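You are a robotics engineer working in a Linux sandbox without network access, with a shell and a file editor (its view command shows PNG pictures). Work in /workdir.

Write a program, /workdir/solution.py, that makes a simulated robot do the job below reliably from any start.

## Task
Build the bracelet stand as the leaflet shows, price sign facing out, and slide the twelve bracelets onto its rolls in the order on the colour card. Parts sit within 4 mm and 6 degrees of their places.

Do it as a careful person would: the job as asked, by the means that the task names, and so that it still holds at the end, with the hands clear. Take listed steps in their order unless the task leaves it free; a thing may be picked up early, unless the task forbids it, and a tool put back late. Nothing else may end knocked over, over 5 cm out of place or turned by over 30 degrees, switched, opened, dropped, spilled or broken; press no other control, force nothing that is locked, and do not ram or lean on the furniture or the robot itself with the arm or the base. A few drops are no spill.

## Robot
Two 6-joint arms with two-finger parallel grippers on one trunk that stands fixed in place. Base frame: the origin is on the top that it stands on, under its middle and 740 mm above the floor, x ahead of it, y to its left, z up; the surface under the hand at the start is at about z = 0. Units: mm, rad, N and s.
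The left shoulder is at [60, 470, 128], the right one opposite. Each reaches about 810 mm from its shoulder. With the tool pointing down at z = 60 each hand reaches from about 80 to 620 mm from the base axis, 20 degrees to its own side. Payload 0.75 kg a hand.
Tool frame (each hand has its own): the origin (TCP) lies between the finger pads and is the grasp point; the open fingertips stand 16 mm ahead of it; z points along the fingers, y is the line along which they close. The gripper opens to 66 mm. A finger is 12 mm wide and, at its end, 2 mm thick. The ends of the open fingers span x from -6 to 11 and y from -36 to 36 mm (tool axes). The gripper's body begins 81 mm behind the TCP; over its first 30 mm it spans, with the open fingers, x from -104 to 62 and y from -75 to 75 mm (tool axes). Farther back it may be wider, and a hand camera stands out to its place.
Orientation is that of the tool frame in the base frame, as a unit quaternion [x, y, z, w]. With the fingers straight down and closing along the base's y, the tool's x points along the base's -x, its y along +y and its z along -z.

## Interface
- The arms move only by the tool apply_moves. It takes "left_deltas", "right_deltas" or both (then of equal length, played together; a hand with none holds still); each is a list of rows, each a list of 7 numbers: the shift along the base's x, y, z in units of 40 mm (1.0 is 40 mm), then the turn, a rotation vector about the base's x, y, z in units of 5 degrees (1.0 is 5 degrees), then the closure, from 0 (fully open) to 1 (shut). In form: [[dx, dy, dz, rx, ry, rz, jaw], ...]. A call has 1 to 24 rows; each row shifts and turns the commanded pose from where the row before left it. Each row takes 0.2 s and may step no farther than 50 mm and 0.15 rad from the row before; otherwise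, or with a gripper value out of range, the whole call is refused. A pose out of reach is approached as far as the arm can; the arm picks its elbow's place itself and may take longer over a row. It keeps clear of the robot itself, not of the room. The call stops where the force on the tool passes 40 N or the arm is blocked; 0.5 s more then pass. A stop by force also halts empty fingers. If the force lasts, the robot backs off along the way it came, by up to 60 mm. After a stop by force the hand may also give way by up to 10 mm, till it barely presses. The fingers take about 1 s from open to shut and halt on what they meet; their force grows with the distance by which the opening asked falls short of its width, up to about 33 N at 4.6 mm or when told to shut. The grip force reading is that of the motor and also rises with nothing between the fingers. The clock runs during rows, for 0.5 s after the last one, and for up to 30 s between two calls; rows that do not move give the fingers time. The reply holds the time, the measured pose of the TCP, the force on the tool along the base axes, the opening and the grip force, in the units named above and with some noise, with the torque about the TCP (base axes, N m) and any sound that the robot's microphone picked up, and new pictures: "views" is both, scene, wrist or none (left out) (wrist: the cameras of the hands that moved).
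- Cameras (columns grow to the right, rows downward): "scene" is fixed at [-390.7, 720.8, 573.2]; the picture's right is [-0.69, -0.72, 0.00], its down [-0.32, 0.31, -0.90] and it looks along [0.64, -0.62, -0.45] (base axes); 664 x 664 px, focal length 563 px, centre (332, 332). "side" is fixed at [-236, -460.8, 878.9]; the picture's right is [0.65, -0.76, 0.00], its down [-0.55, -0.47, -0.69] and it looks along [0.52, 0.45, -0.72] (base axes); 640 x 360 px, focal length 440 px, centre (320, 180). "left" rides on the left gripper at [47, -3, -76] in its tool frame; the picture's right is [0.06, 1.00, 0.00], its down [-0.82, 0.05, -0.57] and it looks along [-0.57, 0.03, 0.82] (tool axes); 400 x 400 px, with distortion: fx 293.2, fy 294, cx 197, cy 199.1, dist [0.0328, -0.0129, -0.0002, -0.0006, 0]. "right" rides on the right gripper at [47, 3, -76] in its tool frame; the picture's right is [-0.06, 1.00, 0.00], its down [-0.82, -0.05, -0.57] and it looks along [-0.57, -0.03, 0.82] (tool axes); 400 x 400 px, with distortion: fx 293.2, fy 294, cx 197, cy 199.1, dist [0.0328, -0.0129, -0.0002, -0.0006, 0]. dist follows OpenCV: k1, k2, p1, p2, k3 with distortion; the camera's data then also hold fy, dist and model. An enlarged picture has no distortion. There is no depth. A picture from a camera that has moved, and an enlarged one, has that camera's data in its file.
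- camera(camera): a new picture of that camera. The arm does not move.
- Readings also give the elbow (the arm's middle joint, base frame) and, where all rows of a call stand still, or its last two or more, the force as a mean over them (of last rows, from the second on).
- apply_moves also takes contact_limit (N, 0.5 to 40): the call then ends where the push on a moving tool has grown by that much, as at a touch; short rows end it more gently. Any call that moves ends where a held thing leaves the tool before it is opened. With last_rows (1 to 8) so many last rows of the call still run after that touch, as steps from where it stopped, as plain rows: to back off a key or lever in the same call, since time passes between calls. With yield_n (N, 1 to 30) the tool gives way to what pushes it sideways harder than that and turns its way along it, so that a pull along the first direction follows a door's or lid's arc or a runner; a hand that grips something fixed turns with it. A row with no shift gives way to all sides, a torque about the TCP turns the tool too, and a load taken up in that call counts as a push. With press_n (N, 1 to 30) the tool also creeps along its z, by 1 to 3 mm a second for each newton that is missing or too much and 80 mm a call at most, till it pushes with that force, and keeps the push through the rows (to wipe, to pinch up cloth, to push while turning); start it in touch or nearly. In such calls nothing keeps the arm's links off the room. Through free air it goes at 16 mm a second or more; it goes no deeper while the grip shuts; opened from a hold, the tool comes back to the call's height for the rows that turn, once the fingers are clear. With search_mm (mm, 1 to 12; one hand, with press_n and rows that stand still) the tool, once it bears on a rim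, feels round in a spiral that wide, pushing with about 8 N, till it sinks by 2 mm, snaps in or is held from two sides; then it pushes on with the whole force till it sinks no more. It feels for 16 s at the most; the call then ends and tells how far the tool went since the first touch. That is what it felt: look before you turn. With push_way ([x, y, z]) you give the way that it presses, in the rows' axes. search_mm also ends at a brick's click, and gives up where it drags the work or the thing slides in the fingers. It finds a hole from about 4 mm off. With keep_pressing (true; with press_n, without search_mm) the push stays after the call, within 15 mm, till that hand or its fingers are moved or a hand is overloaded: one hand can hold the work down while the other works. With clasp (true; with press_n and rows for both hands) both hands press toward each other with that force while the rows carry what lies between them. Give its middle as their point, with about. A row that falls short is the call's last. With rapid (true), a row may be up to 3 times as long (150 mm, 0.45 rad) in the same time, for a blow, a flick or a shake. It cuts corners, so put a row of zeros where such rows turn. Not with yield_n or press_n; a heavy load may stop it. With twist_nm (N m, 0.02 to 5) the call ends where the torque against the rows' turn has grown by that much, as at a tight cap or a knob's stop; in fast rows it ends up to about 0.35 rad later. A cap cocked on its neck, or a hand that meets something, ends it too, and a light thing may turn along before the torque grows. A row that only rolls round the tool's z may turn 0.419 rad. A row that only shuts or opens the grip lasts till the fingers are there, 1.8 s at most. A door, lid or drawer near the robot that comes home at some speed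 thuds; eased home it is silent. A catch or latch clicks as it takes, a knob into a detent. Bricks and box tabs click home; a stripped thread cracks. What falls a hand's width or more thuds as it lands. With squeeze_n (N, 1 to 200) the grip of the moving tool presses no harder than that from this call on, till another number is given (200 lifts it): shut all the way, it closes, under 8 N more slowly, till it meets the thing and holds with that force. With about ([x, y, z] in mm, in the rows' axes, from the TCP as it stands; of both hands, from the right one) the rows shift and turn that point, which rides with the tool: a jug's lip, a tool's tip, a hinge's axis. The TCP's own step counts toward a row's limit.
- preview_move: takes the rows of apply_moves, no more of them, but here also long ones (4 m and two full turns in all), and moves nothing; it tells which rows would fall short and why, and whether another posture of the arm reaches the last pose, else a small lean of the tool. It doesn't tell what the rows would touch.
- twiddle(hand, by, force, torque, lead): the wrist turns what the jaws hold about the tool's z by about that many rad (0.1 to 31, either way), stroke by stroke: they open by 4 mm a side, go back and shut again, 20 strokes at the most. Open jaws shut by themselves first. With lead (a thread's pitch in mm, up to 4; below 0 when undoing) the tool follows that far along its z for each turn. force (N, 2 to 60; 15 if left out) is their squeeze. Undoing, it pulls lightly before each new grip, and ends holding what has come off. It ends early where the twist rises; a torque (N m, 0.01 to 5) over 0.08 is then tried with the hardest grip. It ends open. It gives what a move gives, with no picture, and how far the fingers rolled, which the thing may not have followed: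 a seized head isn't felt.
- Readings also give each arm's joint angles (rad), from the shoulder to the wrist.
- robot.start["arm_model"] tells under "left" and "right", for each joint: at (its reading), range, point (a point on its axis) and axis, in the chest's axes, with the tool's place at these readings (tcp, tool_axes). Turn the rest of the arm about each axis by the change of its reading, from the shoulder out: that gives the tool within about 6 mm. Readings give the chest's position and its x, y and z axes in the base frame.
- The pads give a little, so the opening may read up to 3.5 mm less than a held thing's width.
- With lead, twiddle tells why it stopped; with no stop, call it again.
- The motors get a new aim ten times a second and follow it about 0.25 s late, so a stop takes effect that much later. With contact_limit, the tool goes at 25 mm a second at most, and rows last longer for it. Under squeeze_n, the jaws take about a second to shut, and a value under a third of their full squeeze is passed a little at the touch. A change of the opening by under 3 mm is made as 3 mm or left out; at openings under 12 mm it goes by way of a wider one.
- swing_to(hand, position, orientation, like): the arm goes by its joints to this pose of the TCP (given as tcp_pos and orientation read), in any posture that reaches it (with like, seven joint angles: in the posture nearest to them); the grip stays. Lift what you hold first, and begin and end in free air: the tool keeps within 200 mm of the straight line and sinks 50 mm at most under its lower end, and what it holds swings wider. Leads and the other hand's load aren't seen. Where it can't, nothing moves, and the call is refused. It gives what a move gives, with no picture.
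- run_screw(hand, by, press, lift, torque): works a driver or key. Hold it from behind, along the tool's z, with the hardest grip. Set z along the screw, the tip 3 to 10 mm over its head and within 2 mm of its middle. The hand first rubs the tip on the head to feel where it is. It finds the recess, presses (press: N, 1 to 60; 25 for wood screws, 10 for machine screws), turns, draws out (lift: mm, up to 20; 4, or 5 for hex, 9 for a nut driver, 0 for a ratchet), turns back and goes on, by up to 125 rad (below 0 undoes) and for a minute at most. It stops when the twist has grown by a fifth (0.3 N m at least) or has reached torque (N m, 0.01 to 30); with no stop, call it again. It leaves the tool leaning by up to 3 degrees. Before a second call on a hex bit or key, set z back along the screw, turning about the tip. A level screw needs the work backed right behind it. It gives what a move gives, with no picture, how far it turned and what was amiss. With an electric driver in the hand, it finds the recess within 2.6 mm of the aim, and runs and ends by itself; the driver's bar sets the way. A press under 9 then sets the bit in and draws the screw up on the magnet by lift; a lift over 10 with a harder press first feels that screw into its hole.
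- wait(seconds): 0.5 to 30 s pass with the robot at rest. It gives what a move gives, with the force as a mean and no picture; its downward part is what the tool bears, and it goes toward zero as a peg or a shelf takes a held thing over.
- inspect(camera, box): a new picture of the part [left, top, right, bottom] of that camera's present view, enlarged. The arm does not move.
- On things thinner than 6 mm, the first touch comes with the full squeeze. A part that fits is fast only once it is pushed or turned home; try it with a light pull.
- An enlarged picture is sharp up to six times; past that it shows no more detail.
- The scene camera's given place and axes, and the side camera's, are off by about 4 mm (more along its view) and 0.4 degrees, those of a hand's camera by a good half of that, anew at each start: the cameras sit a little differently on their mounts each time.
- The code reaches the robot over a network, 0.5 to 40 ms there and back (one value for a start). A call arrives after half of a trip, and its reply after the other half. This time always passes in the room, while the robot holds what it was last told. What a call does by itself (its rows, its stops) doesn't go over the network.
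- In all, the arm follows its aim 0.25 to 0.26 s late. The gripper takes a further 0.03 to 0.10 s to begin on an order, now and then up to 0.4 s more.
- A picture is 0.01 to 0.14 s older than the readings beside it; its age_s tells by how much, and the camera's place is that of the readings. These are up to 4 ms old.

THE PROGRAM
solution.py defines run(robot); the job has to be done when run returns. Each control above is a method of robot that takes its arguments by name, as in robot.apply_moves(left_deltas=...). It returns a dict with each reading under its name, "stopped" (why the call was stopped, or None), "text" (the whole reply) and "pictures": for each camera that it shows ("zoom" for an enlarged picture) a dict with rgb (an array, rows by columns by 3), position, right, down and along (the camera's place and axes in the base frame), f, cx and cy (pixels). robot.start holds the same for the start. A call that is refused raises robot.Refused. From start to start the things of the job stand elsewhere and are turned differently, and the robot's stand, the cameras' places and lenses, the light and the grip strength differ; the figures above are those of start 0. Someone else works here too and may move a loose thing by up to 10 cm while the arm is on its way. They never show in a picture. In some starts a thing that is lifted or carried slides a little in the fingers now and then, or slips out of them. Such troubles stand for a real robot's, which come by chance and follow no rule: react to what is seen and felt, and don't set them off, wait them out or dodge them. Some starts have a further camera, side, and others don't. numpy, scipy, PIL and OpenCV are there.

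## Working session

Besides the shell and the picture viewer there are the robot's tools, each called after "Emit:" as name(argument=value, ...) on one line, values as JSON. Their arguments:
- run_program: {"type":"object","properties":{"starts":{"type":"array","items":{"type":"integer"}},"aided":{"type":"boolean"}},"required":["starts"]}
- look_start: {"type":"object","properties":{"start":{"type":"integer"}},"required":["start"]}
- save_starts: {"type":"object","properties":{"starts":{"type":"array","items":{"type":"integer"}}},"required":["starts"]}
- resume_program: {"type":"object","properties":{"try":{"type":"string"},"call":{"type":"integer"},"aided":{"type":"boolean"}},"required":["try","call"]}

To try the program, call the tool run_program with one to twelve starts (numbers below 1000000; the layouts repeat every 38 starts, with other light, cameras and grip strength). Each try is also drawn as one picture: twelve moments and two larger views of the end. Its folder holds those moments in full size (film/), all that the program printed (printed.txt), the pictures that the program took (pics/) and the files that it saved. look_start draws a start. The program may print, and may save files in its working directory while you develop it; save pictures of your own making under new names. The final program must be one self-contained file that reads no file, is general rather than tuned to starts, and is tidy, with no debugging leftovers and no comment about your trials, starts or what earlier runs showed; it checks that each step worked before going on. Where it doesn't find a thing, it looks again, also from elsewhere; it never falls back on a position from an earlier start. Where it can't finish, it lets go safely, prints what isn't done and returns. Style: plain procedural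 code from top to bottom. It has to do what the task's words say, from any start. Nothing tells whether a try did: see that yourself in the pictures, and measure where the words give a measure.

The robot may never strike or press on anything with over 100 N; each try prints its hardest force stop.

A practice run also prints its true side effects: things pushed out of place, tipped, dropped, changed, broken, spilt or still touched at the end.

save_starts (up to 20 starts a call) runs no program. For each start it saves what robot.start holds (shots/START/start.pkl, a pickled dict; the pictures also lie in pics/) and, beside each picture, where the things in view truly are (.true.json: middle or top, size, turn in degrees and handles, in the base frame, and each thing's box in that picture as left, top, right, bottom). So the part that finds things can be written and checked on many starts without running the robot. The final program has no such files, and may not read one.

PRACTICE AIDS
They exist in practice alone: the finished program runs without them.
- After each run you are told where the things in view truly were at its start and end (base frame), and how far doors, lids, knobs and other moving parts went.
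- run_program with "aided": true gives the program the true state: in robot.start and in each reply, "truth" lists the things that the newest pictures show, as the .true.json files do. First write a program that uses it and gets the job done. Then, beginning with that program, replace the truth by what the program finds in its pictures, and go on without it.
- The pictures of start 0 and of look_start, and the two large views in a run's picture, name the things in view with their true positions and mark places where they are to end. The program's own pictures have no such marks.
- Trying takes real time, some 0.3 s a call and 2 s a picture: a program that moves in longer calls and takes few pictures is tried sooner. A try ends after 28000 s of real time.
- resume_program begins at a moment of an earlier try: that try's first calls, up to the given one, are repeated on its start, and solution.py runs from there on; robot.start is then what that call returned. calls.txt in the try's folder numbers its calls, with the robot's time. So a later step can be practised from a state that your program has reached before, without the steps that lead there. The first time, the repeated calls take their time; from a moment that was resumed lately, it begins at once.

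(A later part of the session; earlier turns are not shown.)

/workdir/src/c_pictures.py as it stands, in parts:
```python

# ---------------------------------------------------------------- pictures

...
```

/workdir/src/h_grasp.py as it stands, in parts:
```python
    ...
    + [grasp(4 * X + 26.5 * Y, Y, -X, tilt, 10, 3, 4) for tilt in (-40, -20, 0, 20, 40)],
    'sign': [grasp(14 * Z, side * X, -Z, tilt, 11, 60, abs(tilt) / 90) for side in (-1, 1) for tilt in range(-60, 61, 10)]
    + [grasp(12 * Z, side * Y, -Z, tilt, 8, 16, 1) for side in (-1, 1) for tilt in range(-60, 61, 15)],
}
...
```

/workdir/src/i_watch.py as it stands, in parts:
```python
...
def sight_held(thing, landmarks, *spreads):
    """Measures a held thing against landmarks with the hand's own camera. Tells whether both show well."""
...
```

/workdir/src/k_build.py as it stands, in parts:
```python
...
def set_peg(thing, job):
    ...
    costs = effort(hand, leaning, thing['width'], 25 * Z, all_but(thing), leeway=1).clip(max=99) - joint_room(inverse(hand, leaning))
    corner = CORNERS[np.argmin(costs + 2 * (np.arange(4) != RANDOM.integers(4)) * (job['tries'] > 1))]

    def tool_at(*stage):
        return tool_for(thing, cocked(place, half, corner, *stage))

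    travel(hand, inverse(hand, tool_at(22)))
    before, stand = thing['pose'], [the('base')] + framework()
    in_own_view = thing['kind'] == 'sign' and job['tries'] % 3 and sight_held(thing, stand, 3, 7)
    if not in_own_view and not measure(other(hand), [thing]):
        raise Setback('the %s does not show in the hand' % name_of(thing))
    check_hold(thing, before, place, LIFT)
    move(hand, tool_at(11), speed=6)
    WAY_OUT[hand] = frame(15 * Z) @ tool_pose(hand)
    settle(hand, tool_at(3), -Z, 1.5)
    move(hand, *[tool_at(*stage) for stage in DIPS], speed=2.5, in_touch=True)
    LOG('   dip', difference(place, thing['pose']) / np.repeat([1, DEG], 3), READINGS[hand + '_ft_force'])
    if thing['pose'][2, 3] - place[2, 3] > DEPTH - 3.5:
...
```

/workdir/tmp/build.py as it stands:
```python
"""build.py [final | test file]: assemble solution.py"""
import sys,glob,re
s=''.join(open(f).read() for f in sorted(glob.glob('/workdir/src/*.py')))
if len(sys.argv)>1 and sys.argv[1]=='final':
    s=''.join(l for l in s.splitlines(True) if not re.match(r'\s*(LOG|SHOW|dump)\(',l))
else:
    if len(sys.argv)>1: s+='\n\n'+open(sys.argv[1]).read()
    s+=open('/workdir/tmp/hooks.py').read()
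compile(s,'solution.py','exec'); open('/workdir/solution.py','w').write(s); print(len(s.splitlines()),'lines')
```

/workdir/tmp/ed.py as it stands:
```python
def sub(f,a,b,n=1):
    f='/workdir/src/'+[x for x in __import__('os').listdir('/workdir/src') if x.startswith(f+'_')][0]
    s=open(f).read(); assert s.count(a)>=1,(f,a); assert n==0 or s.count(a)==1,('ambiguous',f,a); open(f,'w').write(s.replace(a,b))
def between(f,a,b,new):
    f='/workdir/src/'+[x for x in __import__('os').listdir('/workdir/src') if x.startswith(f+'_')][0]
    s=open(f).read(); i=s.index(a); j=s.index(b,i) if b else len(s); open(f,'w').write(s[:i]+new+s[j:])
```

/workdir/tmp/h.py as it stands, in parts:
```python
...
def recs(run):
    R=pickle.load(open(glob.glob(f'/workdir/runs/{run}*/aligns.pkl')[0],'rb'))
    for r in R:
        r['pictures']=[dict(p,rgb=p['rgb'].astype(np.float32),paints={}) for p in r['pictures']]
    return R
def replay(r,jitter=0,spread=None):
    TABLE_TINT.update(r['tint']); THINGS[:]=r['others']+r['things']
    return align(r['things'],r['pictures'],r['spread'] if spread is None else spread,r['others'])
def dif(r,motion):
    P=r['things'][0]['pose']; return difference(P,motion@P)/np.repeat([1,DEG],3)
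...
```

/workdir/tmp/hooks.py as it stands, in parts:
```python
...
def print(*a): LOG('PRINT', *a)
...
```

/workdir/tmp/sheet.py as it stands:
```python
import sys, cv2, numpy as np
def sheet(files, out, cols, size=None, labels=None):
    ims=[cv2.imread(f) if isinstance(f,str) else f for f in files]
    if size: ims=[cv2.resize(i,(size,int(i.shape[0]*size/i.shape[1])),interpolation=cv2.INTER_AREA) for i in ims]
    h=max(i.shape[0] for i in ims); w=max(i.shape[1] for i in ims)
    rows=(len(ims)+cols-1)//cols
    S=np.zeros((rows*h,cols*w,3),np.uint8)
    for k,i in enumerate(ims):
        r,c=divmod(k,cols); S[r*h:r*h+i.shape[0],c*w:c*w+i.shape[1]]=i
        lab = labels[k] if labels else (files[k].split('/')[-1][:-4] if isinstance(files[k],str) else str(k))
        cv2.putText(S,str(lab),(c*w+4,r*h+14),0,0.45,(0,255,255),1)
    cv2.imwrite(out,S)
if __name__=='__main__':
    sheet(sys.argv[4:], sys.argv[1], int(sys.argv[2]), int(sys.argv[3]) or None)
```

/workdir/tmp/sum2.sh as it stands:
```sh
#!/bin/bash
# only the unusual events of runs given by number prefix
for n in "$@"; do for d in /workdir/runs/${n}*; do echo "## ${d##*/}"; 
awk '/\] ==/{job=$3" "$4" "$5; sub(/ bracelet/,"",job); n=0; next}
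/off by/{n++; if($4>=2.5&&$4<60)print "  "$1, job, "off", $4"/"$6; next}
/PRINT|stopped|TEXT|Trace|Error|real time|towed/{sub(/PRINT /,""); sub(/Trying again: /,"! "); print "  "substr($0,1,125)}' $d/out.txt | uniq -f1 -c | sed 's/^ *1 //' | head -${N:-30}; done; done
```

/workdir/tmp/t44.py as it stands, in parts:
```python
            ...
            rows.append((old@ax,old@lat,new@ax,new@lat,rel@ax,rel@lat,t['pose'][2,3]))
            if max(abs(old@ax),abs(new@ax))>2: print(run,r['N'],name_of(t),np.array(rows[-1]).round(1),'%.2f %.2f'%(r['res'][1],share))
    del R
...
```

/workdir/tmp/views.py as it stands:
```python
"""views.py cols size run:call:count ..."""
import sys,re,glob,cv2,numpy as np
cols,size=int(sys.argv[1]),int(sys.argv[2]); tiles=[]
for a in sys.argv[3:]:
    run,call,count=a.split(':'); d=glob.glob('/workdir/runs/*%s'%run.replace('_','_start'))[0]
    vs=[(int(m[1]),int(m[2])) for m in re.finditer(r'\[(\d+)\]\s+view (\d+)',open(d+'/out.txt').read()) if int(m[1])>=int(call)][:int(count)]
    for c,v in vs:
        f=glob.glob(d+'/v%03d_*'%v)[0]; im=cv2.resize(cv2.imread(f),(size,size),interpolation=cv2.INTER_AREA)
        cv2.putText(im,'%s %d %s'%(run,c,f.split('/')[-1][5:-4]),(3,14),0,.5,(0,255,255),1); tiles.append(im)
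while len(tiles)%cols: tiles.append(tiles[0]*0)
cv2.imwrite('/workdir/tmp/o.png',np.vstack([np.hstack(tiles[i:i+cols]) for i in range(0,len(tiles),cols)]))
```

Emit:
run_program(starts=[190,191,193,196,198,199,200,192])

```text
start 190: the program ran to its end; ended at 1638 s after 755 calls; force stops 0; side effects: none; picture: runs/040_start190/film.png
truly, at the start (base frame, mm): weighted stand base middle [547.0, 102.0, 15.0], turned 96.0 degrees; short oak post middle [443.0, 362.0, 57.0], turned -71.0 degrees; velvet roll middle [395.0, -150.0, 21.0], turned -90.0 degrees; studded bracelet middle [540.0, 421.0, 10.0], turned -75.0 degrees; studded bracelet middle [104.0, 121.0, 10.0], turned -16.0 degrees; studded bracelet middle [362.0, 84.0, 10.0], turned -116.0 degrees; studded bracelet middle [153.0, 4.0, 10.0], turned 39.0 degrees; studded bracelet middle [396.0, -26.0, 10.0], turned 106.0 degrees; studded bracelet middle [142.0, -96.0, 10.0], turned -134.0 degrees; tall oak post middle [421.0, 422.0, 95.0], turned -71.0 degrees; velvet roll middle [477.0, -220.0, 21.0], turned -102.0 degrees; studded bracelet middle [284.0, 483.0, 10.0], turned 23.0 degrees; studded bracelet middle [341.0, 188.0, 10.0], turned 167.0 degrees; studded bracelet middle [255.0, 398.0, 10.0], turned -154.0 degrees; studded bracelet middle [382.0, -313.0, 10.0], turned -17.0 degrees; studded bracelet middle [254.0, -341.0, 10.0], turned 165.0 degrees
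truly, at the end (base frame, mm): weighted stand base middle [339.0, 145.0, 15.0], turned 109.0 degrees; short oak post middle [373.0, 156.0, 61.0], turned 19.0 degrees; velvet roll middle [277.0, 124.0, 191.0], turned -71.0 degrees; studded bracelet middle [261.0, 172.0, 184.0], turned 108.0 degrees; studded bracelet middle [254.0, 191.0, 184.0], turned 109.0 degrees; studded bracelet middle [268.0, 151.0, 184.0], turned 110.0 degrees; studded bracelet middle [301.0, 56.0, 184.0], turned -71.0 degrees; studded bracelet middle [287.0, 97.0, 184.0], turned -72.0 degrees; studded bracelet middle [293.0, 77.0, 184.0], turned -71.0 degrees; tall oak post middle [278.0, 124.0, 99.0], turned 19.0 degrees; velvet roll middle [373.0, 156.0, 116.0], turned -71.0 degrees; studded bracelet middle [363.0, 183.0, 109.0], turned 109.0 degrees; studded bracelet middle [350.0, 223.0, 109.0], turned -71.0 degrees; studded bracelet middle [357.0, 202.0, 109.0], turned 109.0 degrees; studded bracelet middle [381.0, 130.0, 109.0], turned -72.0 degrees; studded bracelet middle [396.0, 88.0, 109.0], turned -72.0 degrees

start 191: the program ran to its end; ended at 1535 s after 694 calls; force stops 0; side effects: none; picture: runs/040_start191/film.png
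truly, at the start (base frame, mm): weighted stand base middle [384.0, 30.0, 15.0], turned -89.0 degrees; short oak post middle [521.0, 232.0, 57.0], turned -92.0 degrees; velvet roll middle [377.0, -311.0, 21.0], turned -95.0 degrees; studded bracelet middle [417.0, 399.0, 10.0], turned 58.0 degrees; studded bracelet middle [549.0, 119.0, 10.0], turned -60.0 degrees; studded bracelet middle [180.0, -28.0, 10.0], turned -18.0 degrees; studded bracelet middle [378.0, -113.0, 10.0], turned 8.0 degrees; studded bracelet middle [168.0, -184.0, 10.0], turned -128.0 degrees; studded bracelet middle [590.0, -29.0, 10.0], turned -44.0 degrees; tall oak post middle [523.0, 296.0, 95.0], turned -92.0 degrees; velvet roll middle [478.0, -222.0, 21.0], turned 89.0 degrees; studded bracelet middle [99.0, 287.0, 10.0], turned 47.0 degrees; studded bracelet middle [197.0, 313.0, 10.0], turned -144.0 degrees; studded bracelet middle [165.0, 148.0, 10.0], turned -95.0 degrees; studded bracelet middle [290.0, -325.0, 32.0], turned -90.0 degrees; studded bracelet middle [125.0, -301.0, 10.0], turned -146.0 degrees
truly, at the end (base frame, mm): weighted stand base middle [384.0, 30.0, 15.0], turned -89.0 degrees; short oak post middle [348.0, 30.0, 61.0], turned -179.0 degrees; velvet roll middle [348.0, 30.0, 116.0], turned -90.0 degrees; studded bracelet middle [348.0, 101.0, 109.0], turned 91.0 degrees; studded bracelet middle [348.0, 80.0, 109.0], turned 91.0 degrees; studded bracelet middle [348.0, 57.0, 109.0], turned 91.0 degrees; studded bracelet middle [349.0, 1.0, 109.0], turned -90.0 degrees; studded bracelet middle [349.0, -19.0, 109.0], turned -90.0 degrees; studded bracelet middle [349.0, -41.0, 109.0], turned -89.0 degrees; tall oak post middle [449.0, 31.0, 99.0], turned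 -89.0 degrees; velvet roll middle [448.0, 31.0, 191.0], turned 91.0 degrees; studded bracelet middle [447.0, 103.0, 184.0], turned 91.0 degrees; studded bracelet middle [448.0, 80.0, 184.0], turned 91.0 degrees; studded bracelet middle [448.0, 59.0, 184.0], turned 90.0 degrees; studded bracelet middle [449.0, 4.0, 184.0], turned -89.0 degrees; studded bracelet middle [449.0, -19.0, 184.0], turned -90.0 degrees

start 193: the program ran to its end; ended at 1616 s after 737 calls; force stops 0; side effects: none; picture: runs/040_start193/film.png
truly, at the start (base frame, mm): weighted stand base middle [395.0, 100.0, 15.0], turned -90.0 degrees; short oak post middle [524.0, 347.0, 57.0], turned -101.0 degrees; velvet roll middle [394.0, -233.0, 21.0], turned -90.0 degrees; studded bracelet middle [535.0, 230.0, 10.0], turned -26.0 degrees; studded bracelet middle [183.0, 366.0, 10.0], turned -25.0 degrees; studded bracelet middle [384.0, 475.0, 10.0], turned 30.0 degrees; studded bracelet middle [336.0, -10.0, 10.0], turned 178.0 degrees; studded bracelet middle [315.0, -282.0, 10.0], turned 81.0 degrees; studded bracelet middle [95.0, -113.0, 10.0], turned -16.0 degrees; tall oak post middle [536.0, 409.0, 95.0], turned -101.0 degrees; velvet roll middle [472.0, -171.0, 21.0], turned -91.0 degrees; studded bracelet middle [169.0, 223.0, 10.0], turned 16.0 degrees; studded bracelet middle [426.0, 267.0, 10.0], turned 173.0 degrees; studded bracelet middle [299.0, 543.0, 10.0], turned 168.0 degrees; studded bracelet middle [141.0, -285.0, 10.0], turned -125.0 degrees; studded bracelet middle [194.0, 26.0, 10.0], turned -7.0 degrees
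truly, at the end (base frame, mm): weighted stand base middle [394.0, 102.0, 15.0], turned -91.0 degrees; short oak post middle [359.0, 103.0, 61.0], turned 179.0 degrees; velvet roll middle [359.0, 103.0, 116.0], turned -91.0 degrees; studded bracelet middle [458.0, 50.0, 184.0], turned 88.0 degrees; studded bracelet middle [360.0, 152.0, 109.0], turned 89.0 degrees; studded bracelet middle [359.0, 129.0, 109.0], turned 89.0 degrees; studded bracelet middle [358.0, 74.0, 109.0], turned -91.0 degrees; studded bracelet middle [358.0, 54.0, 109.0], turned -91.0 degrees; studded bracelet middle [357.0, 32.0, 109.0], turned -92.0 degrees; tall oak post middle [459.0, 101.0, 99.0], turned 89.0 degrees; velvet roll middle [459.0, 101.0, 191.0], turned -91.0 degrees; studded bracelet middle [460.0, 173.0, 184.0], turned 88.0 degrees; studded bracelet middle [460.0, 150.0, 184.0], turned 90.0 degrees; studded bracelet middle [460.0, 129.0, 184.0], turned 90.0 degrees; studded bracelet middle [459.0, 73.0, 184.0], turned -92.0 degrees; studded bracelet middle [360.0, 174.0, 109.0], turned 88.0 degrees

start 196: the program ran to its end; ended at 1401 s after 643 calls; force stops 0; side effects: none; picture: runs/040_start196/film.png
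truly, at the start (base frame, mm): weighted stand base middle [395.0, 0.0, 15.0], turned -90.0 degrees; short oak post middle [474.0, 131.0, 57.0], turned -81.0 degrees; velvet roll middle [385.0, -204.0, 21.0], turned -92.0 degrees; studded bracelet middle [367.0, 455.0, 10.0], turned -97.0 degrees; studded bracelet middle [305.0, 120.0, 10.0], turned 44.0 degrees; studded bracelet middle [176.0, 361.0, 10.0], turned -137.0 degrees; studded bracelet middle [293.0, -237.0, 32.0], turned -90.0 degrees; studded bracelet middle [133.0, -292.0, 10.0], turned -110.0 degrees; studded bracelet middle [293.0, -207.0, 32.0], turned -90.0 degrees; tall oak post middle [464.0, 195.0, 95.0], turned -81.0 degrees; velvet roll middle [456.0, -267.0, 21.0], turned 84.0 degrees; studded bracelet middle [599.0, 330.0, 10.0], turned 110.0 degrees; studded bracelet middle [490.0, 337.0, 10.0], turned -53.0 degrees; studded bracelet middle [194.0, 189.0, 10.0], turned 136.0 degrees; studded bracelet middle [317.0, -437.0, 10.0], turned -19.0 degrees; studded bracelet middle [216.0, -259.0, 10.0], turned -156.0 degrees
truly, at the end (base frame, mm): weighted stand base middle [395.0, 0.0, 15.0], turned -90.0 degrees; short oak post middle [360.0, 0.0, 61.0], turned 180.0 degrees; velvet roll middle [360.0, 0.0, 116.0], turned -90.0 degrees; studded bracelet middle [360.0, 71.0, 109.0], turned 90.0 degrees; studded bracelet middle [360.0, 50.0, 109.0], turned 90.0 degrees; studded bracelet middle [360.0, 27.0, 109.0], turned 90.0 degrees; studded bracelet middle [360.0, -28.0, 109.0], turned -89.0 degrees; studded bracelet middle [360.0, -49.0, 109.0], turned -89.0 degrees; studded bracelet middle [359.0, -70.0, 109.0], turned -89.0 degrees; tall oak post middle [460.0, 0.0, 99.0], turned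 -90.0 degrees; velvet roll middle [460.0, 0.0, 191.0], turned 91.0 degrees; studded bracelet middle [459.0, 74.0, 184.0], turned 91.0 degrees; studded bracelet middle [459.0, 50.0, 184.0], turned 91.0 degrees; studded bracelet middle [460.0, 29.0, 184.0], turned 89.0 degrees; studded bracelet middle [460.0, -29.0, 184.0], turned -89.0 degrees; studded bracelet middle [460.0, -49.0, 184.0], turned -89.0 degrees

start 198: the program ran to its end; ended at 1357 s after 635 calls; force stops 0; side effects: none; picture: runs/040_start198/film.png
truly, at the start (base frame, mm): weighted stand base middle [366.0, -28.0, 15.0], turned -85.0 degrees; short oak post middle [539.0, 221.0, 57.0], turned -75.0 degrees; velvet roll middle [369.0, -234.0, 21.0], turned -89.0 degrees; studded bracelet middle [387.0, 276.0, 10.0], turned 70.0 degrees; studded bracelet middle [388.0, 398.0, 10.0], turned 148.0 degrees; studded bracelet middle [179.0, 184.0, 10.0], turned -8.0 degrees; studded bracelet middle [290.0, -235.0, 32.0], turned -90.0 degrees; studded bracelet middle [178.0, -275.0, 10.0], turned -122.0 degrees; studded bracelet middle [140.0, -162.0, 10.0], turned -127.0 degrees; tall oak post middle [522.0, 283.0, 95.0], turned -75.0 degrees; velvet roll middle [451.0, -250.0, 21.0], turned -87.0 degrees; studded bracelet middle [478.0, 119.0, 10.0], turned -60.0 degrees; studded bracelet middle [382.0, 152.0, 10.0], turned -5.0 degrees; studded bracelet middle [191.0, 304.0, 10.0], turned -149.0 degrees; studded bracelet middle [251.0, -392.0, 10.0], turned 121.0 degrees; studded bracelet middle [411.0, -437.0, 10.0], turned -16.0 degrees
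truly, at the end (base frame, mm): weighted stand base middle [366.0, -28.0, 15.0], turned -85.0 degrees; short oak post middle [331.0, -31.0, 61.0], turned -175.0 degrees; velvet roll middle [331.0, -31.0, 116.0], turned -86.0 degrees; studded bracelet middle [326.0, 39.0, 109.0], turned 94.0 degrees; studded bracelet middle [327.0, 19.0, 109.0], turned 94.0 degrees; studded bracelet middle [329.0, -3.0, 109.0], turned 95.0 degrees; studded bracelet middle [333.0, -58.0, 109.0], turned -86.0 degrees; studded bracelet middle [335.0, -81.0, 109.0], turned -86.0 degrees; studded bracelet middle [337.0, -104.0, 109.0], turned -86.0 degrees; tall oak post middle [431.0, -22.0, 99.0], turned -174.0 degrees; velvet roll middle [431.0, -22.0, 191.0], turned -85.0 degrees; studded bracelet middle [424.0, 50.0, 184.0], turned 96.0 degrees; studded bracelet middle [426.0, 28.0, 184.0], turned 96.0 degrees; studded bracelet middle [428.0, 6.0, 184.0], turned 96.0 degrees; studded bracelet middle [434.0, -49.0, 184.0], turned -85.0 degrees; studded bracelet middle [436.0, -71.0, 184.0], turned -85.0 degrees

start 199: the program ran to its end; ended at 1571 s after 688 calls; force stops 0; side effects: none; picture: runs/040_start199/film.png
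truly, at the start (base frame, mm): weighted stand base middle [345.0, 50.0, 15.0], turned -90.0 degrees; short oak post middle [408.0, 319.0, 57.0], turned -87.0 degrees; velvet roll middle [359.0, -162.0, 21.0], turned -90.0 degrees; studded bracelet middle [137.0, 327.0, 10.0], turned -113.0 degrees; studded bracelet middle [393.0, 181.0, 10.0], turned -161.0 degrees; studded bracelet middle [159.0, 83.0, 28.0], turned 54.0 degrees; studded bracelet middle [261.0, -186.0, 32.0], turned -93.0 degrees; studded bracelet middle [139.0, -31.0, 10.0], turned 47.0 degrees; studded bracelet middle [79.0, -241.0, 10.0], turned -119.0 degrees; tall oak post middle [405.0, 383.0, 95.0], turned -87.0 degrees; velvet roll middle [420.0, -200.0, 21.0], turned -90.0 degrees; studded bracelet middle [324.0, 281.0, 10.0], turned 135.0 degrees; studded bracelet middle [328.0, 356.0, 10.0], turned -142.0 degrees; studded bracelet middle [217.0, 506.0, 10.0], turned 34.0 degrees; studded bracelet middle [129.0, -124.0, 10.0], turned -15.0 degrees; studded bracelet middle [292.0, -56.0, 10.0], turned 33.0 degrees
truly, at the end (base frame, mm): weighted stand base middle [345.0, 50.0, 15.0], turned -90.0 degrees; short oak post middle [310.0, 50.0, 61.0], turned -180.0 degrees; velvet roll middle [310.0, 51.0, 116.0], turned 90.0 degrees; studded bracelet middle [310.0, 122.0, 109.0], turned 90.0 degrees; studded bracelet middle [310.0, 100.0, 109.0], turned 91.0 degrees; studded bracelet middle [310.0, 77.0, 109.0], turned 90.0 degrees; studded bracelet middle [310.0, 23.0, 109.0], turned -90.0 degrees; studded bracelet middle [310.0, 2.0, 109.0], turned -90.0 degrees; studded bracelet middle [310.0, -21.0, 109.0], turned -91.0 degrees; tall oak post middle [410.0, 50.0, 99.0], turned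 91.0 degrees; velvet roll middle [410.0, 50.0, 191.0], turned -89.0 degrees; studded bracelet middle [408.0, 122.0, 184.0], turned 91.0 degrees; studded bracelet middle [409.0, 100.0, 184.0], turned 92.0 degrees; studded bracelet middle [409.0, 78.0, 184.0], turned 89.0 degrees; studded bracelet middle [410.0, 23.0, 184.0], turned -89.0 degrees; studded bracelet middle [411.0, 0.0, 184.0], turned -89.0 degrees

start 200: the program ran to its end; ended at 1404 s after 642 calls; force stops 0; side effects: none; picture: runs/040_start200/film.png
truly, at the start (base frame, mm): weighted stand base middle [335.0, 51.0, 15.0], turned -96.0 degrees; short oak post middle [473.0, 286.0, 57.0], turned -115.0 degrees; velvet roll middle [357.0, -140.0, 21.0], turned 92.0 degrees; studded bracelet middle [335.0, 454.0, 10.0], turned 137.0 degrees; studded bracelet middle [381.0, 178.0, 10.0], turned -112.0 degrees; studded bracelet middle [381.0, 373.0, 10.0], turned -177.0 degrees; studded bracelet middle [292.0, -387.0, 10.0], turned 84.0 degrees; studded bracelet middle [347.0, -283.0, 10.0], turned 170.0 degrees; studded bracelet middle [72.0, -161.0, 10.0], turned 107.0 degrees; tall oak post middle [501.0, 344.0, 95.0], turned -115.0 degrees; velvet roll middle [453.0, -228.0, 21.0], turned -92.0 degrees; studded bracelet middle [310.0, 192.0, 10.0], turned 59.0 degrees; studded bracelet middle [532.0, 98.0, 10.0], turned -17.0 degrees; studded bracelet middle [466.0, 191.0, 10.0], turned 78.0 degrees; studded bracelet middle [435.0, -87.0, 10.0], turned 93.0 degrees; studded bracelet middle [126.0, -68.0, 10.0], turned -132.0 degrees
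truly, at the end (base frame, mm): weighted stand base middle [335.0, 51.0, 15.0], turned -96.0 degrees; short oak post middle [300.0, 55.0, 61.0], turned 173.0 degrees; velvet roll middle [300.0, 55.0, 116.0], turned 83.0 degrees; studded bracelet middle [309.0, 127.0, 109.0], turned 84.0 degrees; studded bracelet middle [306.0, 106.0, 109.0], turned 83.0 degrees; studded bracelet middle [304.0, 84.0, 109.0], turned 83.0 degrees; studded bracelet middle [297.0, 27.0, 109.0], turned -97.0 degrees; studded bracelet middle [294.0, 6.0, 109.0], turned -97.0 degrees; studded bracelet middle [292.0, -14.0, 109.0], turned -98.0 degrees; tall oak post middle [400.0, 44.0, 99.0], turned 84.0 degrees; velvet roll middle [400.0, 45.0, 191.0], turned -96.0 degrees; studded bracelet middle [407.0, 117.0, 184.0], turned 84.0 degrees; studded bracelet middle [405.0, 94.0, 184.0], turned 84.0 degrees; studded bracelet middle [402.0, 72.0, 184.0], turned 84.0 degrees; studded bracelet middle [397.0, 18.0, 184.0], turned -96.0 degrees; studded bracelet middle [395.0, -4.0, 184.0], turned -96.0 degrees

start 192: the program ran to its end; ended at 1801 s after 805 calls; force stops 0; side effects: none; picture: runs/040_start192/film.png
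truly, at the start (base frame, mm): weighted stand base middle [419.0, -17.0, 15.0], turned 177.0 degrees; short oak post middle [399.0, 148.0, 57.0], turned -73.0 degrees; velvet roll middle [375.0, -318.0, 21.0], turned -89.0 degrees; studded bracelet middle [381.0, 293.0, 10.0], turned 28.0 degrees; studded bracelet middle [318.0, 444.0, 10.0], turned 122.0 degrees; studded bracelet middle [236.0, 62.0, 10.0], turned -139.0 degrees; studded bracelet middle [256.0, -430.0, 10.0], turned -99.0 degrees; studded bracelet middle [145.0, -237.0, 10.0], turned 176.0 degrees; studded bracelet middle [354.0, -194.0, 10.0], turned 27.0 degrees; tall oak post middle [380.0, 209.0, 95.0], turned -73.0 degrees; velvet roll middle [459.0, -307.0, 21.0], turned 105.0 degrees; studded bracelet middle [500.0, 281.0, 10.0], turned 144.0 degrees; studded bracelet middle [536.0, 367.0, 10.0], turned -37.0 degrees; studded bracelet middle [87.0, 271.0, 10.0], turned -85.0 degrees; studded bracelet middle [142.0, -319.0, 10.0], turned 81.0 degrees; studded bracelet middle [223.0, -49.0, 10.0], turned 100.0 degrees
truly, at the end (base frame, mm): weighted stand base middle [349.0, -8.0, 15.0], turned 147.0 degrees; short oak post middle [368.0, 21.0, 61.0], turned 147.0 degrees; velvet roll middle [369.0, 21.0, 116.0], turned -33.0 degrees; studded bracelet middle [272.0, -36.0, 184.0], turned 147.0 degrees; studded bracelet middle [254.0, -24.0, 184.0], turned 147.0 degrees; studded bracelet middle [289.0, -47.0, 184.0], turned 147.0 degrees; studded bracelet middle [376.0, -103.0, 184.0], turned -33.0 degrees; studded bracelet middle [338.0, -78.0, 184.0], turned -33.0 degrees; studded bracelet middle [355.0, -90.0, 184.0], turned -32.0 degrees; tall oak post middle [313.0, -63.0, 99.0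], turned -33.0 degrees; velvet roll middle [313.0, -62.0, 191.0], turned 147.0 degrees; studded bracelet middle [346.0, 36.0, 109.0], turned 147.0 degrees; studded bracelet middle [309.0, 61.0, 109.0], turned 146.0 degrees; studded bracelet middle [328.0, 48.0, 109.0], turned 147.0 degrees; studded bracelet middle [391.0, 6.0, 109.0], turned -33.0 degrees; studded bracelet middle [429.0, -19.0, 109.0], turned 148.0 degrees
```

```bash
cd /workdir; N=40 tmp/sum2.sh 040 | grep -v "Moving the .* bracelet\|Looking for the base\|towed\|real time" | cut -c1-110; grep -c "off the pads" runs/040*/out.txt | tr '\n' ' '; echo; for d in runs/040*; do echo ${d: -3}; awk '/== sign/{f=1} f' $d/out.txt | awk '/gripped/{s=""} {s=s"\n"$0} END{print s}' | grep "camera\|refit\|release\|off by\|dip" | cut -c1-110 | head -12; done
```

```text
## 040_start190
  [689] Moving the sign to a handier spot.
  [691] ! the sign is not where it was
  [700] Moving the sign to a handier spot.
  [753] The stand is built.
## 040_start191
  [132] stopped: stopped in row 5 (right hand): the held thing left the tool; the commanded pose is now the me
  [132] ! the right arm was stopped on its way
  [134] The roll has slipped out.
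  [134] Looking for the roll
  [692] The stand is built.
## 040_start192
      2   [138] Moving the sign to a handier spot.
  [803] The stand is built.
## 040_start193
  [695] ! the sign does not go in
  [707] ! the sign does not show in its socket
  [735] The stand is built.
## 040_start196
  [612] ! the sign does not go in
  [641] The stand is built.
## 040_start198
  [566] red -72 off 2.5/0.4
  [633] The stand is built.
## 040_start199
  [686] The stand is built.
## 040_start200
  [640] The stand is built.
runs/040_start190/out.txt:0 runs/040_start191/out.txt:0 runs/040_start192/out.txt:0 runs/040_start193/out.txt:2 runs/040_start196/out.txt:2 runs/040_start198/out.txt:0 runs/040_start199/out.txt:0 runs/040_start200/out.txt:0 
190
[738]    camera [-3.52  0.66  0.65  0.22  0.43 -0.25] share 0.94 doubt 0.20 1
[738]    refit sign [ 0.14  1.84  2.25 -0.05 -0.07 -0.2 ] share 0.97 paint 0.29 doubt 0.23
[742]    dip [-1.04 -0.21  7.83  0.12  0.12 -0.1 ] [-0.7, 0.4, -0.6]
[745]    camera [-3.83  0.2   0.94  0.38  0.19 -0.42] share 0.93 doubt 0.14 1
[745]    refit sign [ 0.43  0.61  0.98 -0.37  1.1   0.01] share 0.97 paint 0.26 doubt 0.25
[745]    before release (np.float64(1.9203751034988805), np.float64(1.4475267570729577))
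[749]    camera [-4.53  0.24  0.68  0.4   0.38 -0.58] share 0.95 doubt 0.44 1
[752]    camera [-3.77 -2.45 -0.78 -0.    0.01 -0.53] share 0.94 doubt 0.42 1
[752]    refit sign [ 0.15  0.11  0.73 -0.68  2.51 -0.17] share 0.88 paint 0.59 doubt 0.14
[753]    off by 0.8 mm 2.6 deg
191
[676]    camera [ 1.52  1.3   1.54  0.41 -0.7   0.55] share 0.87 doubt 0.21 5
[676]    refit sign [-1.6   0.09  2.67 -0.14 -1.28  0.07] share 0.92 paint 0.19 doubt 0.27
[680]    dip [-0.12  0.67  9.61  0.29  0.03 -0.31] [-2.7, 5.2, -1.0]
[683]    camera [ 0.23  0.79  1.42  0.26 -0.37  0.3 ] share 0.97 doubt 0.13 1
[683]    refit sign [ 0.55 -0.68 -0.69  0.11  0.24  0.07] share 0.93 paint 0.30 doubt 0.29
[683]    before release (np.float64(1.2019556397235736), np.float64(0.6799570379416341))
[687]    camera [ 1.01  1.45  1.57  0.42 -0.51  0.28] share 0.98 doubt 0.28 1
[690]    camera [-0.33 -1.2   2.11  0.01 -0.51  0.4 ] share 0.97 doubt 0.35 1
[690]    refit sign [-0.11  0.12  0.71 -0.51 -3.47 -0.67] share 0.89 paint 0.53 doubt 0.14
[692]    off by 0.7 mm 3.6 deg
192
[778]    camera [-1.04  1.34  0.59  0.47 -0.26 -0.25] share 0.84 doubt 0.20 5
[778]    refit sign [ 7.44  7.03  6.77  1.33 -1.63  2.08] share 0.69 paint 0.22 doubt 0.22
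[778]    refit sign [-14.14  17.63   6.05   6.89   7.09 -11.26] share 0.58 paint 0.28 doubt 0.28
[781]    camera [-1.46  0.63  0.46  0.39 -0.43  0.09] share 0.99 doubt 0.34 1
[784]    camera [ 1.74  0.51  0.63  0.05  0.29 -0.2 ] share 0.94 doubt 0.39 1
[784]    refit sign [1.11 1.54 1.91 0.24 3.2  1.47] share 0.80 paint 0.82 doubt 0.38
[784]    refit sign [  4.4    0.97   9.64   4.33 -12.1   -1.06] share 0.64 paint 0.86 doubt 0.40
[792]    dip [-0.12 -0.63 10.96 -0.08  0.6   1.59] [-3.3, 2.2, -0.3]
[794]    before release (np.float64(1.40332883479795), np.float64(1.6463982039958764))
[798]    camera [-1.39  0.43  0.1   0.26 -0.29  0.21] share 0.93 doubt 0.22 1
[801]    camera [-0.54 -0.18  1.12 -0.31  0.47 -0.04] share 0.96 doubt 0.40 1
[801]    refit sign [-0.45 -0.05  0.36 -1.47  0.92 -0.02] share 0.87 paint 0.43 doubt 0.16
193
[685]    camera [0.27 0.26 0.93 0.15 0.03 0.11] share 0.94 doubt 0.34 1
[685]    refit sign [-8.01  6.83 -3.46 -0.78 -2.63 -0.41] share 0.53 paint 0.98 doubt 1.25
[685]    refit sign [  0.75 -12.87  -4.83  -5.95  -0.57  -1.25] share 0.88 paint 0.98 doubt 1.45
[687]    camera [-0.39  0.2   1.39 -0.14 -0.41 -0.05] share 0.93 doubt 0.34 1
[689]    camera [-0.54  1.45  1.54  0.12 -0.43 -0.3 ] share 0.97 doubt 0.30 1
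[689]    refit sign [-1.23 -0.61  2.32 -0.    0.24 -0.26] share 0.89 paint 0.84 doubt 0.28
[689]    refit sign [-1.51 -0.55  2.1  -0.31  1.84  0.78] share 0.83 paint 0.79 doubt 0.26
[695]    dip [ 4.3  -3.45 21.23 -0.69 -1.09 -1.11] [-2.1, 0.6, 13.1]
[700]    camera [ 0.2   0.09  0.91  0.1  -0.34  0.04] share 1.00 doubt 0.31 1
[700]    refit sign [-1.12 -3.53  2.64  1.92  0.29  0.02] share 0.97 paint 0.98 doubt 1.07
[704]    dip [-0.98 -3.32 10.95 -0.73 -0.32  0.04] [1.2, -4.0, -0.5]
[707]    camera [ 0.51  0.38  1.39 -0.1  -0.4   0.07] share 0.92 doubt 0.41 1
196
[608]    camera [-0.8   0.19  0.93 -0.34  0.37 -0.07] share 0.83 doubt 0.34 5
[608]    refit sign [-0.71 -4.62  3.21  0.29 -0.23 -0.08] share 0.92 paint 0.98 doubt 1.19
[612]    dip [ 1.41 -1.43 21.63 -0.08 -0.85 -0.91] [-2.9, 1.6, 10.7]
[617]    camera [-0.96  0.37  0.88 -0.36  0.39 -0.01] share 0.84 doubt 0.33 5
[617]    refit sign [ 0.31 -8.9  -1.6  -2.62  0.19 -0.18] share 0.86 paint 0.98 doubt 1.15
[617]    refit sign [-0.21 -9.25 -1.77 -3.67  1.59 -0.35] share 0.87 paint 0.97 doubt 2.03
[619]    camera [-0.45  0.8   1.17  0.07 -0.78 -0.26] share 0.98 doubt 0.39 1
[623]    camera [ 2.64 -1.93  1.33 -0.5  -0.36 -0.41] share 0.94 doubt 0.42 1
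[623]    refit sign [ 0.09  5.11 -0.37  0.3   2.93  0.92] share 0.74 paint 0.50 doubt 0.13
[623]    refit sign [ 0.02  5.1  -0.4   0.32  3.16  0.96] share 0.78 paint 0.53 doubt 0.13
[630]    dip [-0.63 -0.54  8.6  -0.09 -0.27  0.3 ] [0.2, -2.7, -1.1]
[632]    before release (np.float64(2.763676198731824), np.float64(0.3290876427921475))
198
[617]    camera [-0.09 -0.04  2.11  0.68 -0.03  0.42] share 0.82 doubt 0.21 5
[617]    refit sign [ 0.62 -1.34  1.39  0.31  3.33 -1.45] share 0.81 paint 0.15 doubt 0.20
[621]    dip [-0.43 -0.14  8.68  0.3  -0.16 -0.47] [-2.2, -4.7, -3.0]
[624]    camera [ 0.39 -0.29  1.96  0.47  0.01  0.04] share 0.93 doubt 0.16 1
[624]    refit sign [-1.28  0.19  0.54  0.74 -5.58  0.24] share 0.93 paint 0.22 doubt 0.24
[624]    before release (np.float64(3.1135332185557565), np.float64(5.980716956015927))
[628]    camera [ 0.44 -0.73  3.    0.5  -0.01  0.1 ] share 0.93 doubt 0.36 1
[631]    camera [-1.03  1.31  2.41  0.31  0.2   0.44] share 0.91 doubt 0.40 1
[631]    refit sign [-0.15  0.16  0.56  0.62 -3.05  0.66] share 0.91 paint 0.51 doubt 0.12
[633]    off by 0.6 mm 3.2 deg
199
[669]    camera [ 0.06 -0.7   1.87 -0.78 -0.22 -0.52] share 0.82 doubt 0.24 5
[669]    refit sign [0.1  0.69 0.97 1.09 0.61 0.51] share 0.83 paint 0.31 doubt 0.26
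[675]    dip [ 0.17 -0.4  10.18 -0.21 -0.04  0.18] [0.2, 1.4, -0.6]
[678]    camera [-0.71 -0.14  1.19 -0.77  0.28 -0.25] share 0.89 doubt 0.14 5
[678]    refit sign [-0.72  0.04  1.29 -1.23 -0.35 -0.61] share 0.94 paint 0.35 doubt 0.23
[678]    before release (np.float64(2.4286993211200167), np.float64(1.7625930914485939))
[682]    camera [ 0.43 -0.32  1.75 -0.68  0.   -0.2 ] share 0.80 doubt 0.27 5
[685]    camera [-4.9  -1.11 -0.51 -0.22  0.44 -0.22] share 0.82 doubt 0.39 5
[685]    refit sign [-0.21 -0.03  0.14 -0.54 -0.75 -1.06] share 0.84 paint 0.56 doubt 0.16
[686]    off by 0.3 mm 1.4 deg
200
[624]    camera [ 0.57 -0.49  1.85 -0.32 -0.22 -0.18] share 0.80 doubt 0.21 5
[624]    refit sign [ 0.02  1.96 -4.73  0.15 -0.04 -0.59] share 0.90 paint 0.12 doubt 0.24
[628]    dip [ 0.41 -0.08  7.19 -0.09 -0.28  0.17] [0.5, 0.7, -1.6]
[631]    camera [ 0.3  -0.62  1.67 -0.33 -0.1   0.06] share 0.91 doubt 0.14 1
[631]    refit sign [-0.52  0.02  0.84 -0.1  -0.72 -0.04] share 0.94 paint 0.28 doubt 0.24
[631]    before release (np.float64(2.3698468969326227), np.float64(1.0389192495585848))
[635]    camera [-0.25 -0.96  1.79  0.2   0.03 -0.02] share 0.95 doubt 0.30 1
[638]    camera [-2.49 -1.85  1.28  0.06  0.13 -0.18] share 0.99 doubt 0.45 1
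[638]    refit sign [-0.55  0.31  0.86 -0.75 -2.36 -0.25] share 0.83 paint 0.56 doubt 0.17
[640]    off by 1.1 mm 2.5 deg
```

```bash
cd /workdir; python3 tmp/views.py 4 380 040_193:685:1 040_193:700:2 040_196:608:1 040_192:778:1 040_198:617:2 040_200:624:1
```

```text
(no output)
```

View /workdir/tmp/o.png

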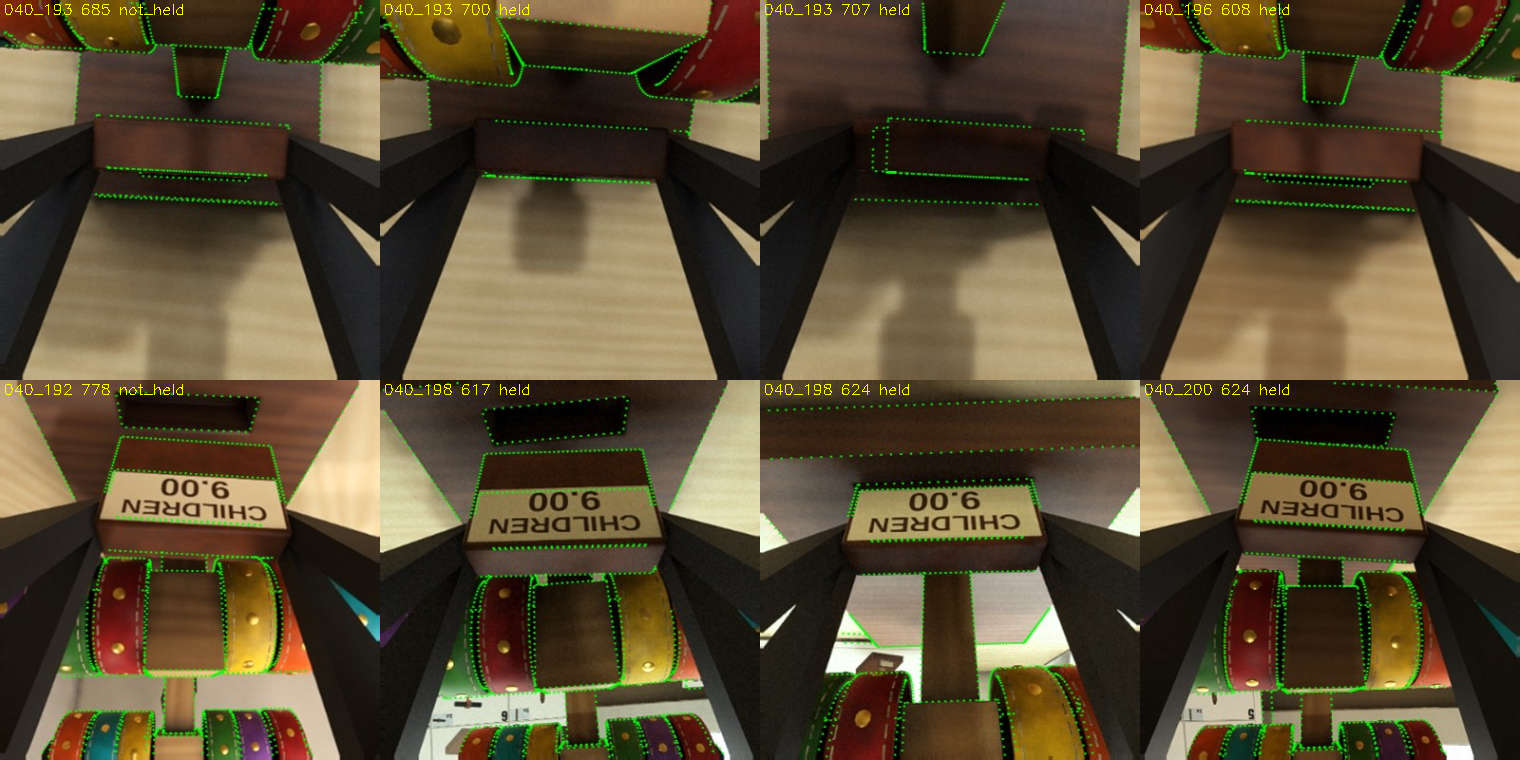

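```bash
cd /workdir/tmp; cat > t56.py <<'E'
from h import *
for run in ('040_start190','040_start191','040_start192','040_start198','040_start199','040_start200'):
    for r in recs(run):
        t=r['things'][0]
        if t['kind']=='sign' and t['hand'] and len(r['pictures'])==1:
            print(run,r['N'],(inv(t['pose'])@r['pictures'][0]['pose'])[:3,3].round(),np.round(r['spread'],1)[0])
            for sp in ((1.5,)*6,(3,)*6,(3,3,3,1.5,1.5,1.5),(3,3,3,2,2,2)):
                m,s,d=replay(r,spread=sp); print('     ',sp[0],sp[3],dif(r,m),'%.2f %.2f'%(s,d))
E
python3 t56.py | head -64; sed -n '/^def paint_steps/,/^def /p' ../src/c_pictures.py
```

```text
040_start190 738 [  5. -72.  82.] 3
      1.5 1.5 [ 0.11  1.83  2.18 -0.01 -0.08 -0.2 ] 0.97 0.23
      3 3 [ 0.15  1.84  2.25 -0.01 -0.05 -0.2 ] 0.97 0.23
      3 1.5 [ 0.14  1.84  2.25 -0.02 -0.05 -0.2 ] 0.97 0.23
      3 2 [ 0.14  1.84  2.25 -0.02 -0.06 -0.21] 0.97 0.23
040_start190 745 [  3. -71.  79.] 2
      1.5 1.5 [ 0.25  0.34  0.69 -0.26  0.96 -0.06] 0.96 0.32
      3 3 [ 0.44  0.63  1.01 -0.41  1.19  0.02] 0.97 0.25
      3 1.5 [ 0.44  0.61  0.98 -0.37  1.08  0.02] 0.96 0.25
      3 2 [ 0.43  0.61  0.98 -0.36  1.1   0.01] 0.97 0.26
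040_start191 676 [  4. -72.  79.] 3
      1.5 1.5 [ 1.11 -0.6   1.32  0.17  3.33  0.12] 0.83 0.24
      3 3 [-1.66  0.1   2.72 -0.12 -1.32  0.1 ] 0.92 0.28
      3 1.5 [-1.52  0.06  2.6  -0.1  -1.22  0.1 ] 0.92 0.26
      3 2 [-1.62  0.08  2.69 -0.09 -1.28  0.12] 0.92 0.27
040_start191 683 [  4. -69.  78.] 2
      1.5 1.5 [ 0.49 -0.75 -0.62  0.16  0.19  0.12] 0.94 0.30
      3 3 [ 0.65 -0.54 -0.79 -0.03  0.26 -0.07] 0.93 0.27
      3 1.5 [ 0.63 -0.57 -0.77  0.01  0.26 -0.02] 0.92 0.28
      3 2 [ 0.56 -0.69 -0.69  0.13  0.24  0.09] 0.93 0.30
040_start192 778 [  4. -70.  84.] 3
      1.5 1.5 [ 1.19  2.28  2.93  2.09 -1.73  0.45] 0.78 0.23
      3 3 [ 1.24  2.31  2.96  2.13 -1.77  0.46] 0.78 0.23
      3 1.5 [ 1.26  2.33  3.    2.04 -1.69  0.42] 0.77 0.23
      3 2 [ 1.24  2.32  2.98  2.07 -1.74  0.45] 0.78 0.23
040_start192 778 [  4. -70.  84.] 7
      1.5 1.5 [ 1.19  2.28  2.93  2.04 -1.74  0.46] 0.78 0.23
      3 3 [ 1.23  2.31  2.96  2.11 -1.78  0.46] 0.78 0.23
      3 1.5 [ 7.51  7.07  6.82  1.34 -1.38  1.81] 0.70 0.22
      3 2 [ 7.49  7.06  6.8   1.33 -1.51  2.  ] 0.69 0.22
040_start198 617 [ -3. -70.  77.] 3
      1.5 1.5 [ 0.57 -1.34  1.43  0.35  3.26 -1.38] 0.80 0.20
      3 3 [ 0.62 -1.34  1.39  0.32  3.33 -1.43] 0.80 0.20
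      3 1.5 [ 0.57 -1.34  1.43  0.36  3.25 -1.36] 0.80 0.20
      3 2 [ 0.6  -1.35  1.4   0.35  3.3  -1.39] 0.80 0.20
040_start198 624 [ -2. -75.  71.] 2
      1.5 1.5 [-1.58  0.02  0.04 -0.13  1.84  0.23] 0.93 0.21
      3 3 [-1.43  0.27  0.68  0.66 -5.71  0.15] 0.93 0.26
      3 1.5 [-1.6   0.02  0.06 -0.12  1.86  0.24] 0.93 0.21
      3 2 [-1.6   0.02  0.04 -0.11  1.99  0.27] 0.93 0.21
040_start199 669 [  3. -54.  87.] 3
      1.5 1.5 [0.12 0.7  0.93 0.97 0.63 0.43] 0.82 0.26
      3 3 [0.09 0.7  0.98 1.09 0.62 0.51] 0.84 0.26
      3 1.5 [0.07 0.72 1.01 0.98 0.6  0.42] 0.84 0.26
      3 2 [0.08 0.7  0.99 1.05 0.6  0.49] 0.84 0.26
040_start199 678 [  2. -55.  86.] 2
      1.5 1.5 [-0.7   0.02  1.25 -1.05 -0.33 -0.48] 0.93 0.23
      3 3 [-1.    0.28  1.71 -1.12 -0.54 -0.51] 0.96 0.26
      3 1.5 [-0.98  0.26  1.67 -0.98 -0.49 -0.41] 0.96 0.26
      3 2 [-0.99  0.26  1.68 -1.03 -0.52 -0.45] 0.96 0.26
040_start200 624 [  2. -72.  78.] 3
      1.5 1.5 [-0.16  1.93 -4.55  0.13 -0.15 -0.62] 0.92 0.24
      3 3 [ 0.05  1.96 -4.76  0.16 -0.01 -0.58] 0.89 0.24
      3 1.5 [ 0.11  1.96 -4.82  0.19  0.02 -0.53] 0.87 0.24
      3 2 [ 0.06  1.97 -4.77  0.16 -0.01 -0.57] 0.90 0.23
040_start200 631 [  5. -71.  83.] 2
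      1.5 1.5 [-0.5   0.01  0.81 -0.09 -0.68 -0.02] 0.94 0.23
      3 3 [-0.53  0.03  0.87 -0.12 -0.74 -0.06] 0.94 0.24
      3 1.5 [-0.53  0.02  0.85 -0.09 -0.71 -0.03] 0.94 0.24
      3 2 [-0.53  0.03  0.86 -0.1  -0.72 -0.04] 0.94 0.24
def paint_steps(picture, thing, points, grid, across, pitch):
    """Along a thing's outline: how sharply its own paint gives way to another."""
    eye = picture['pose'][:3, 3]
    aside = np.c_[across, np.zeros(len(across))] @ picture['pose'][:3, :3].T
    before, after = (in_the_way(thing, eye, eye + 3 * (points + side * aside - eye), 0) for side in (-1, 1))
    own = pixel_values(np.max([paint(picture, name) for name in paints_of(thing)], 0), grid)
    width = max(0.7, 1.5 / pitch)
    rise = gaussian_filter1d(own, width, axis=1, order=1) * width * 2.5
    return rise * (after * 1.0 - before)[:, None] * pixel_values(picture['free'], grid)
```

```bash
cd /workdir/tmp; cat > /tmp/e.py <<'E'
from ed import *
sub('k', "    in_own_view = thing['kind'] == 'sign' and job['tries'] % 3 and sight_held(thing, stand, 3, 7)\n",
"""    label_in_view = thing['kind'] == 'sign' and (inv(thing['grip']) @ thing['eye'])[1, 3] < -45
    in_own_view = label_in_view and job['tries'] % 3 and sight_held(thing, stand, 2.5, 5)
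""")
sub('h', "tilt, 11, 60, abs(tilt) / 90) for side in (-1, 1) for tilt in range(-60, 61, 10)]", "tilt, 11, 60, abs(tilt) / 90 + 0.6 * (side > 0))\n             for side in (-1, 1) for tilt in range(-60, 61, 10)]")
sub('h', "tilt, 8, 16, 1) for side", "tilt, 8, 16, 1.3) for side")
E
PYTHONPATH=. python3 /tmp/e.py; cd ..; python3 tmp/build.py; sed -n '/^def set_peg/,/^def set_roll/p' src/k_build.py | sed -n 10,40p
```

```text
2137 lines

    travel(hand, inverse(hand, tool_at(22)))
    before, stand = thing['pose'], [the('base')] + framework()
    label_in_view = thing['kind'] == 'sign' and (inv(thing['grip']) @ thing['eye'])[1, 3] < -45
    in_own_view = label_in_view and job['tries'] % 3 and sight_held(thing, stand, 2.5, 5)
    if not in_own_view and not measure(other(hand), [thing]):
        raise Setback('the %s does not show in the hand' % name_of(thing))
    check_hold(thing, before, place, LIFT)
    move(hand, tool_at(11), speed=6)
    WAY_OUT[hand] = frame(15 * Z) @ tool_pose(hand)
    settle(hand, tool_at(3), -Z, 1.5)
    move(hand, *[tool_at(*stage) for stage in DIPS], speed=2.5, in_touch=True)
    LOG('   dip', difference(place, thing['pose']) / np.repeat([1, DEG], 3), READINGS[hand + '_ft_force'])
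    if thing['pose'][2, 3] - place[2, 3] > DEPTH - 3.5:
        raise Setback('the %s does not go in' % name_of(thing))
    WAY_OUT[hand] = tool_for(thing, frame(LIFT) @ place)
    for height, slack in ((6, 7), (1, 6)):
        lower(thing, frame(height * Z) @ place, slack)
    if in_own_view and not (sight_held(thing, stand, 2) and misplacement(thing, job)[0] < 6):
        raise Setback('the %s does not show in its socket' % name_of(thing))
    LOG('   before release', misplacement(thing, job))
    let_go(thing)
    thing['pose'] = place
    return measure(hand, [thing])


def set_roll(roll, job):
```

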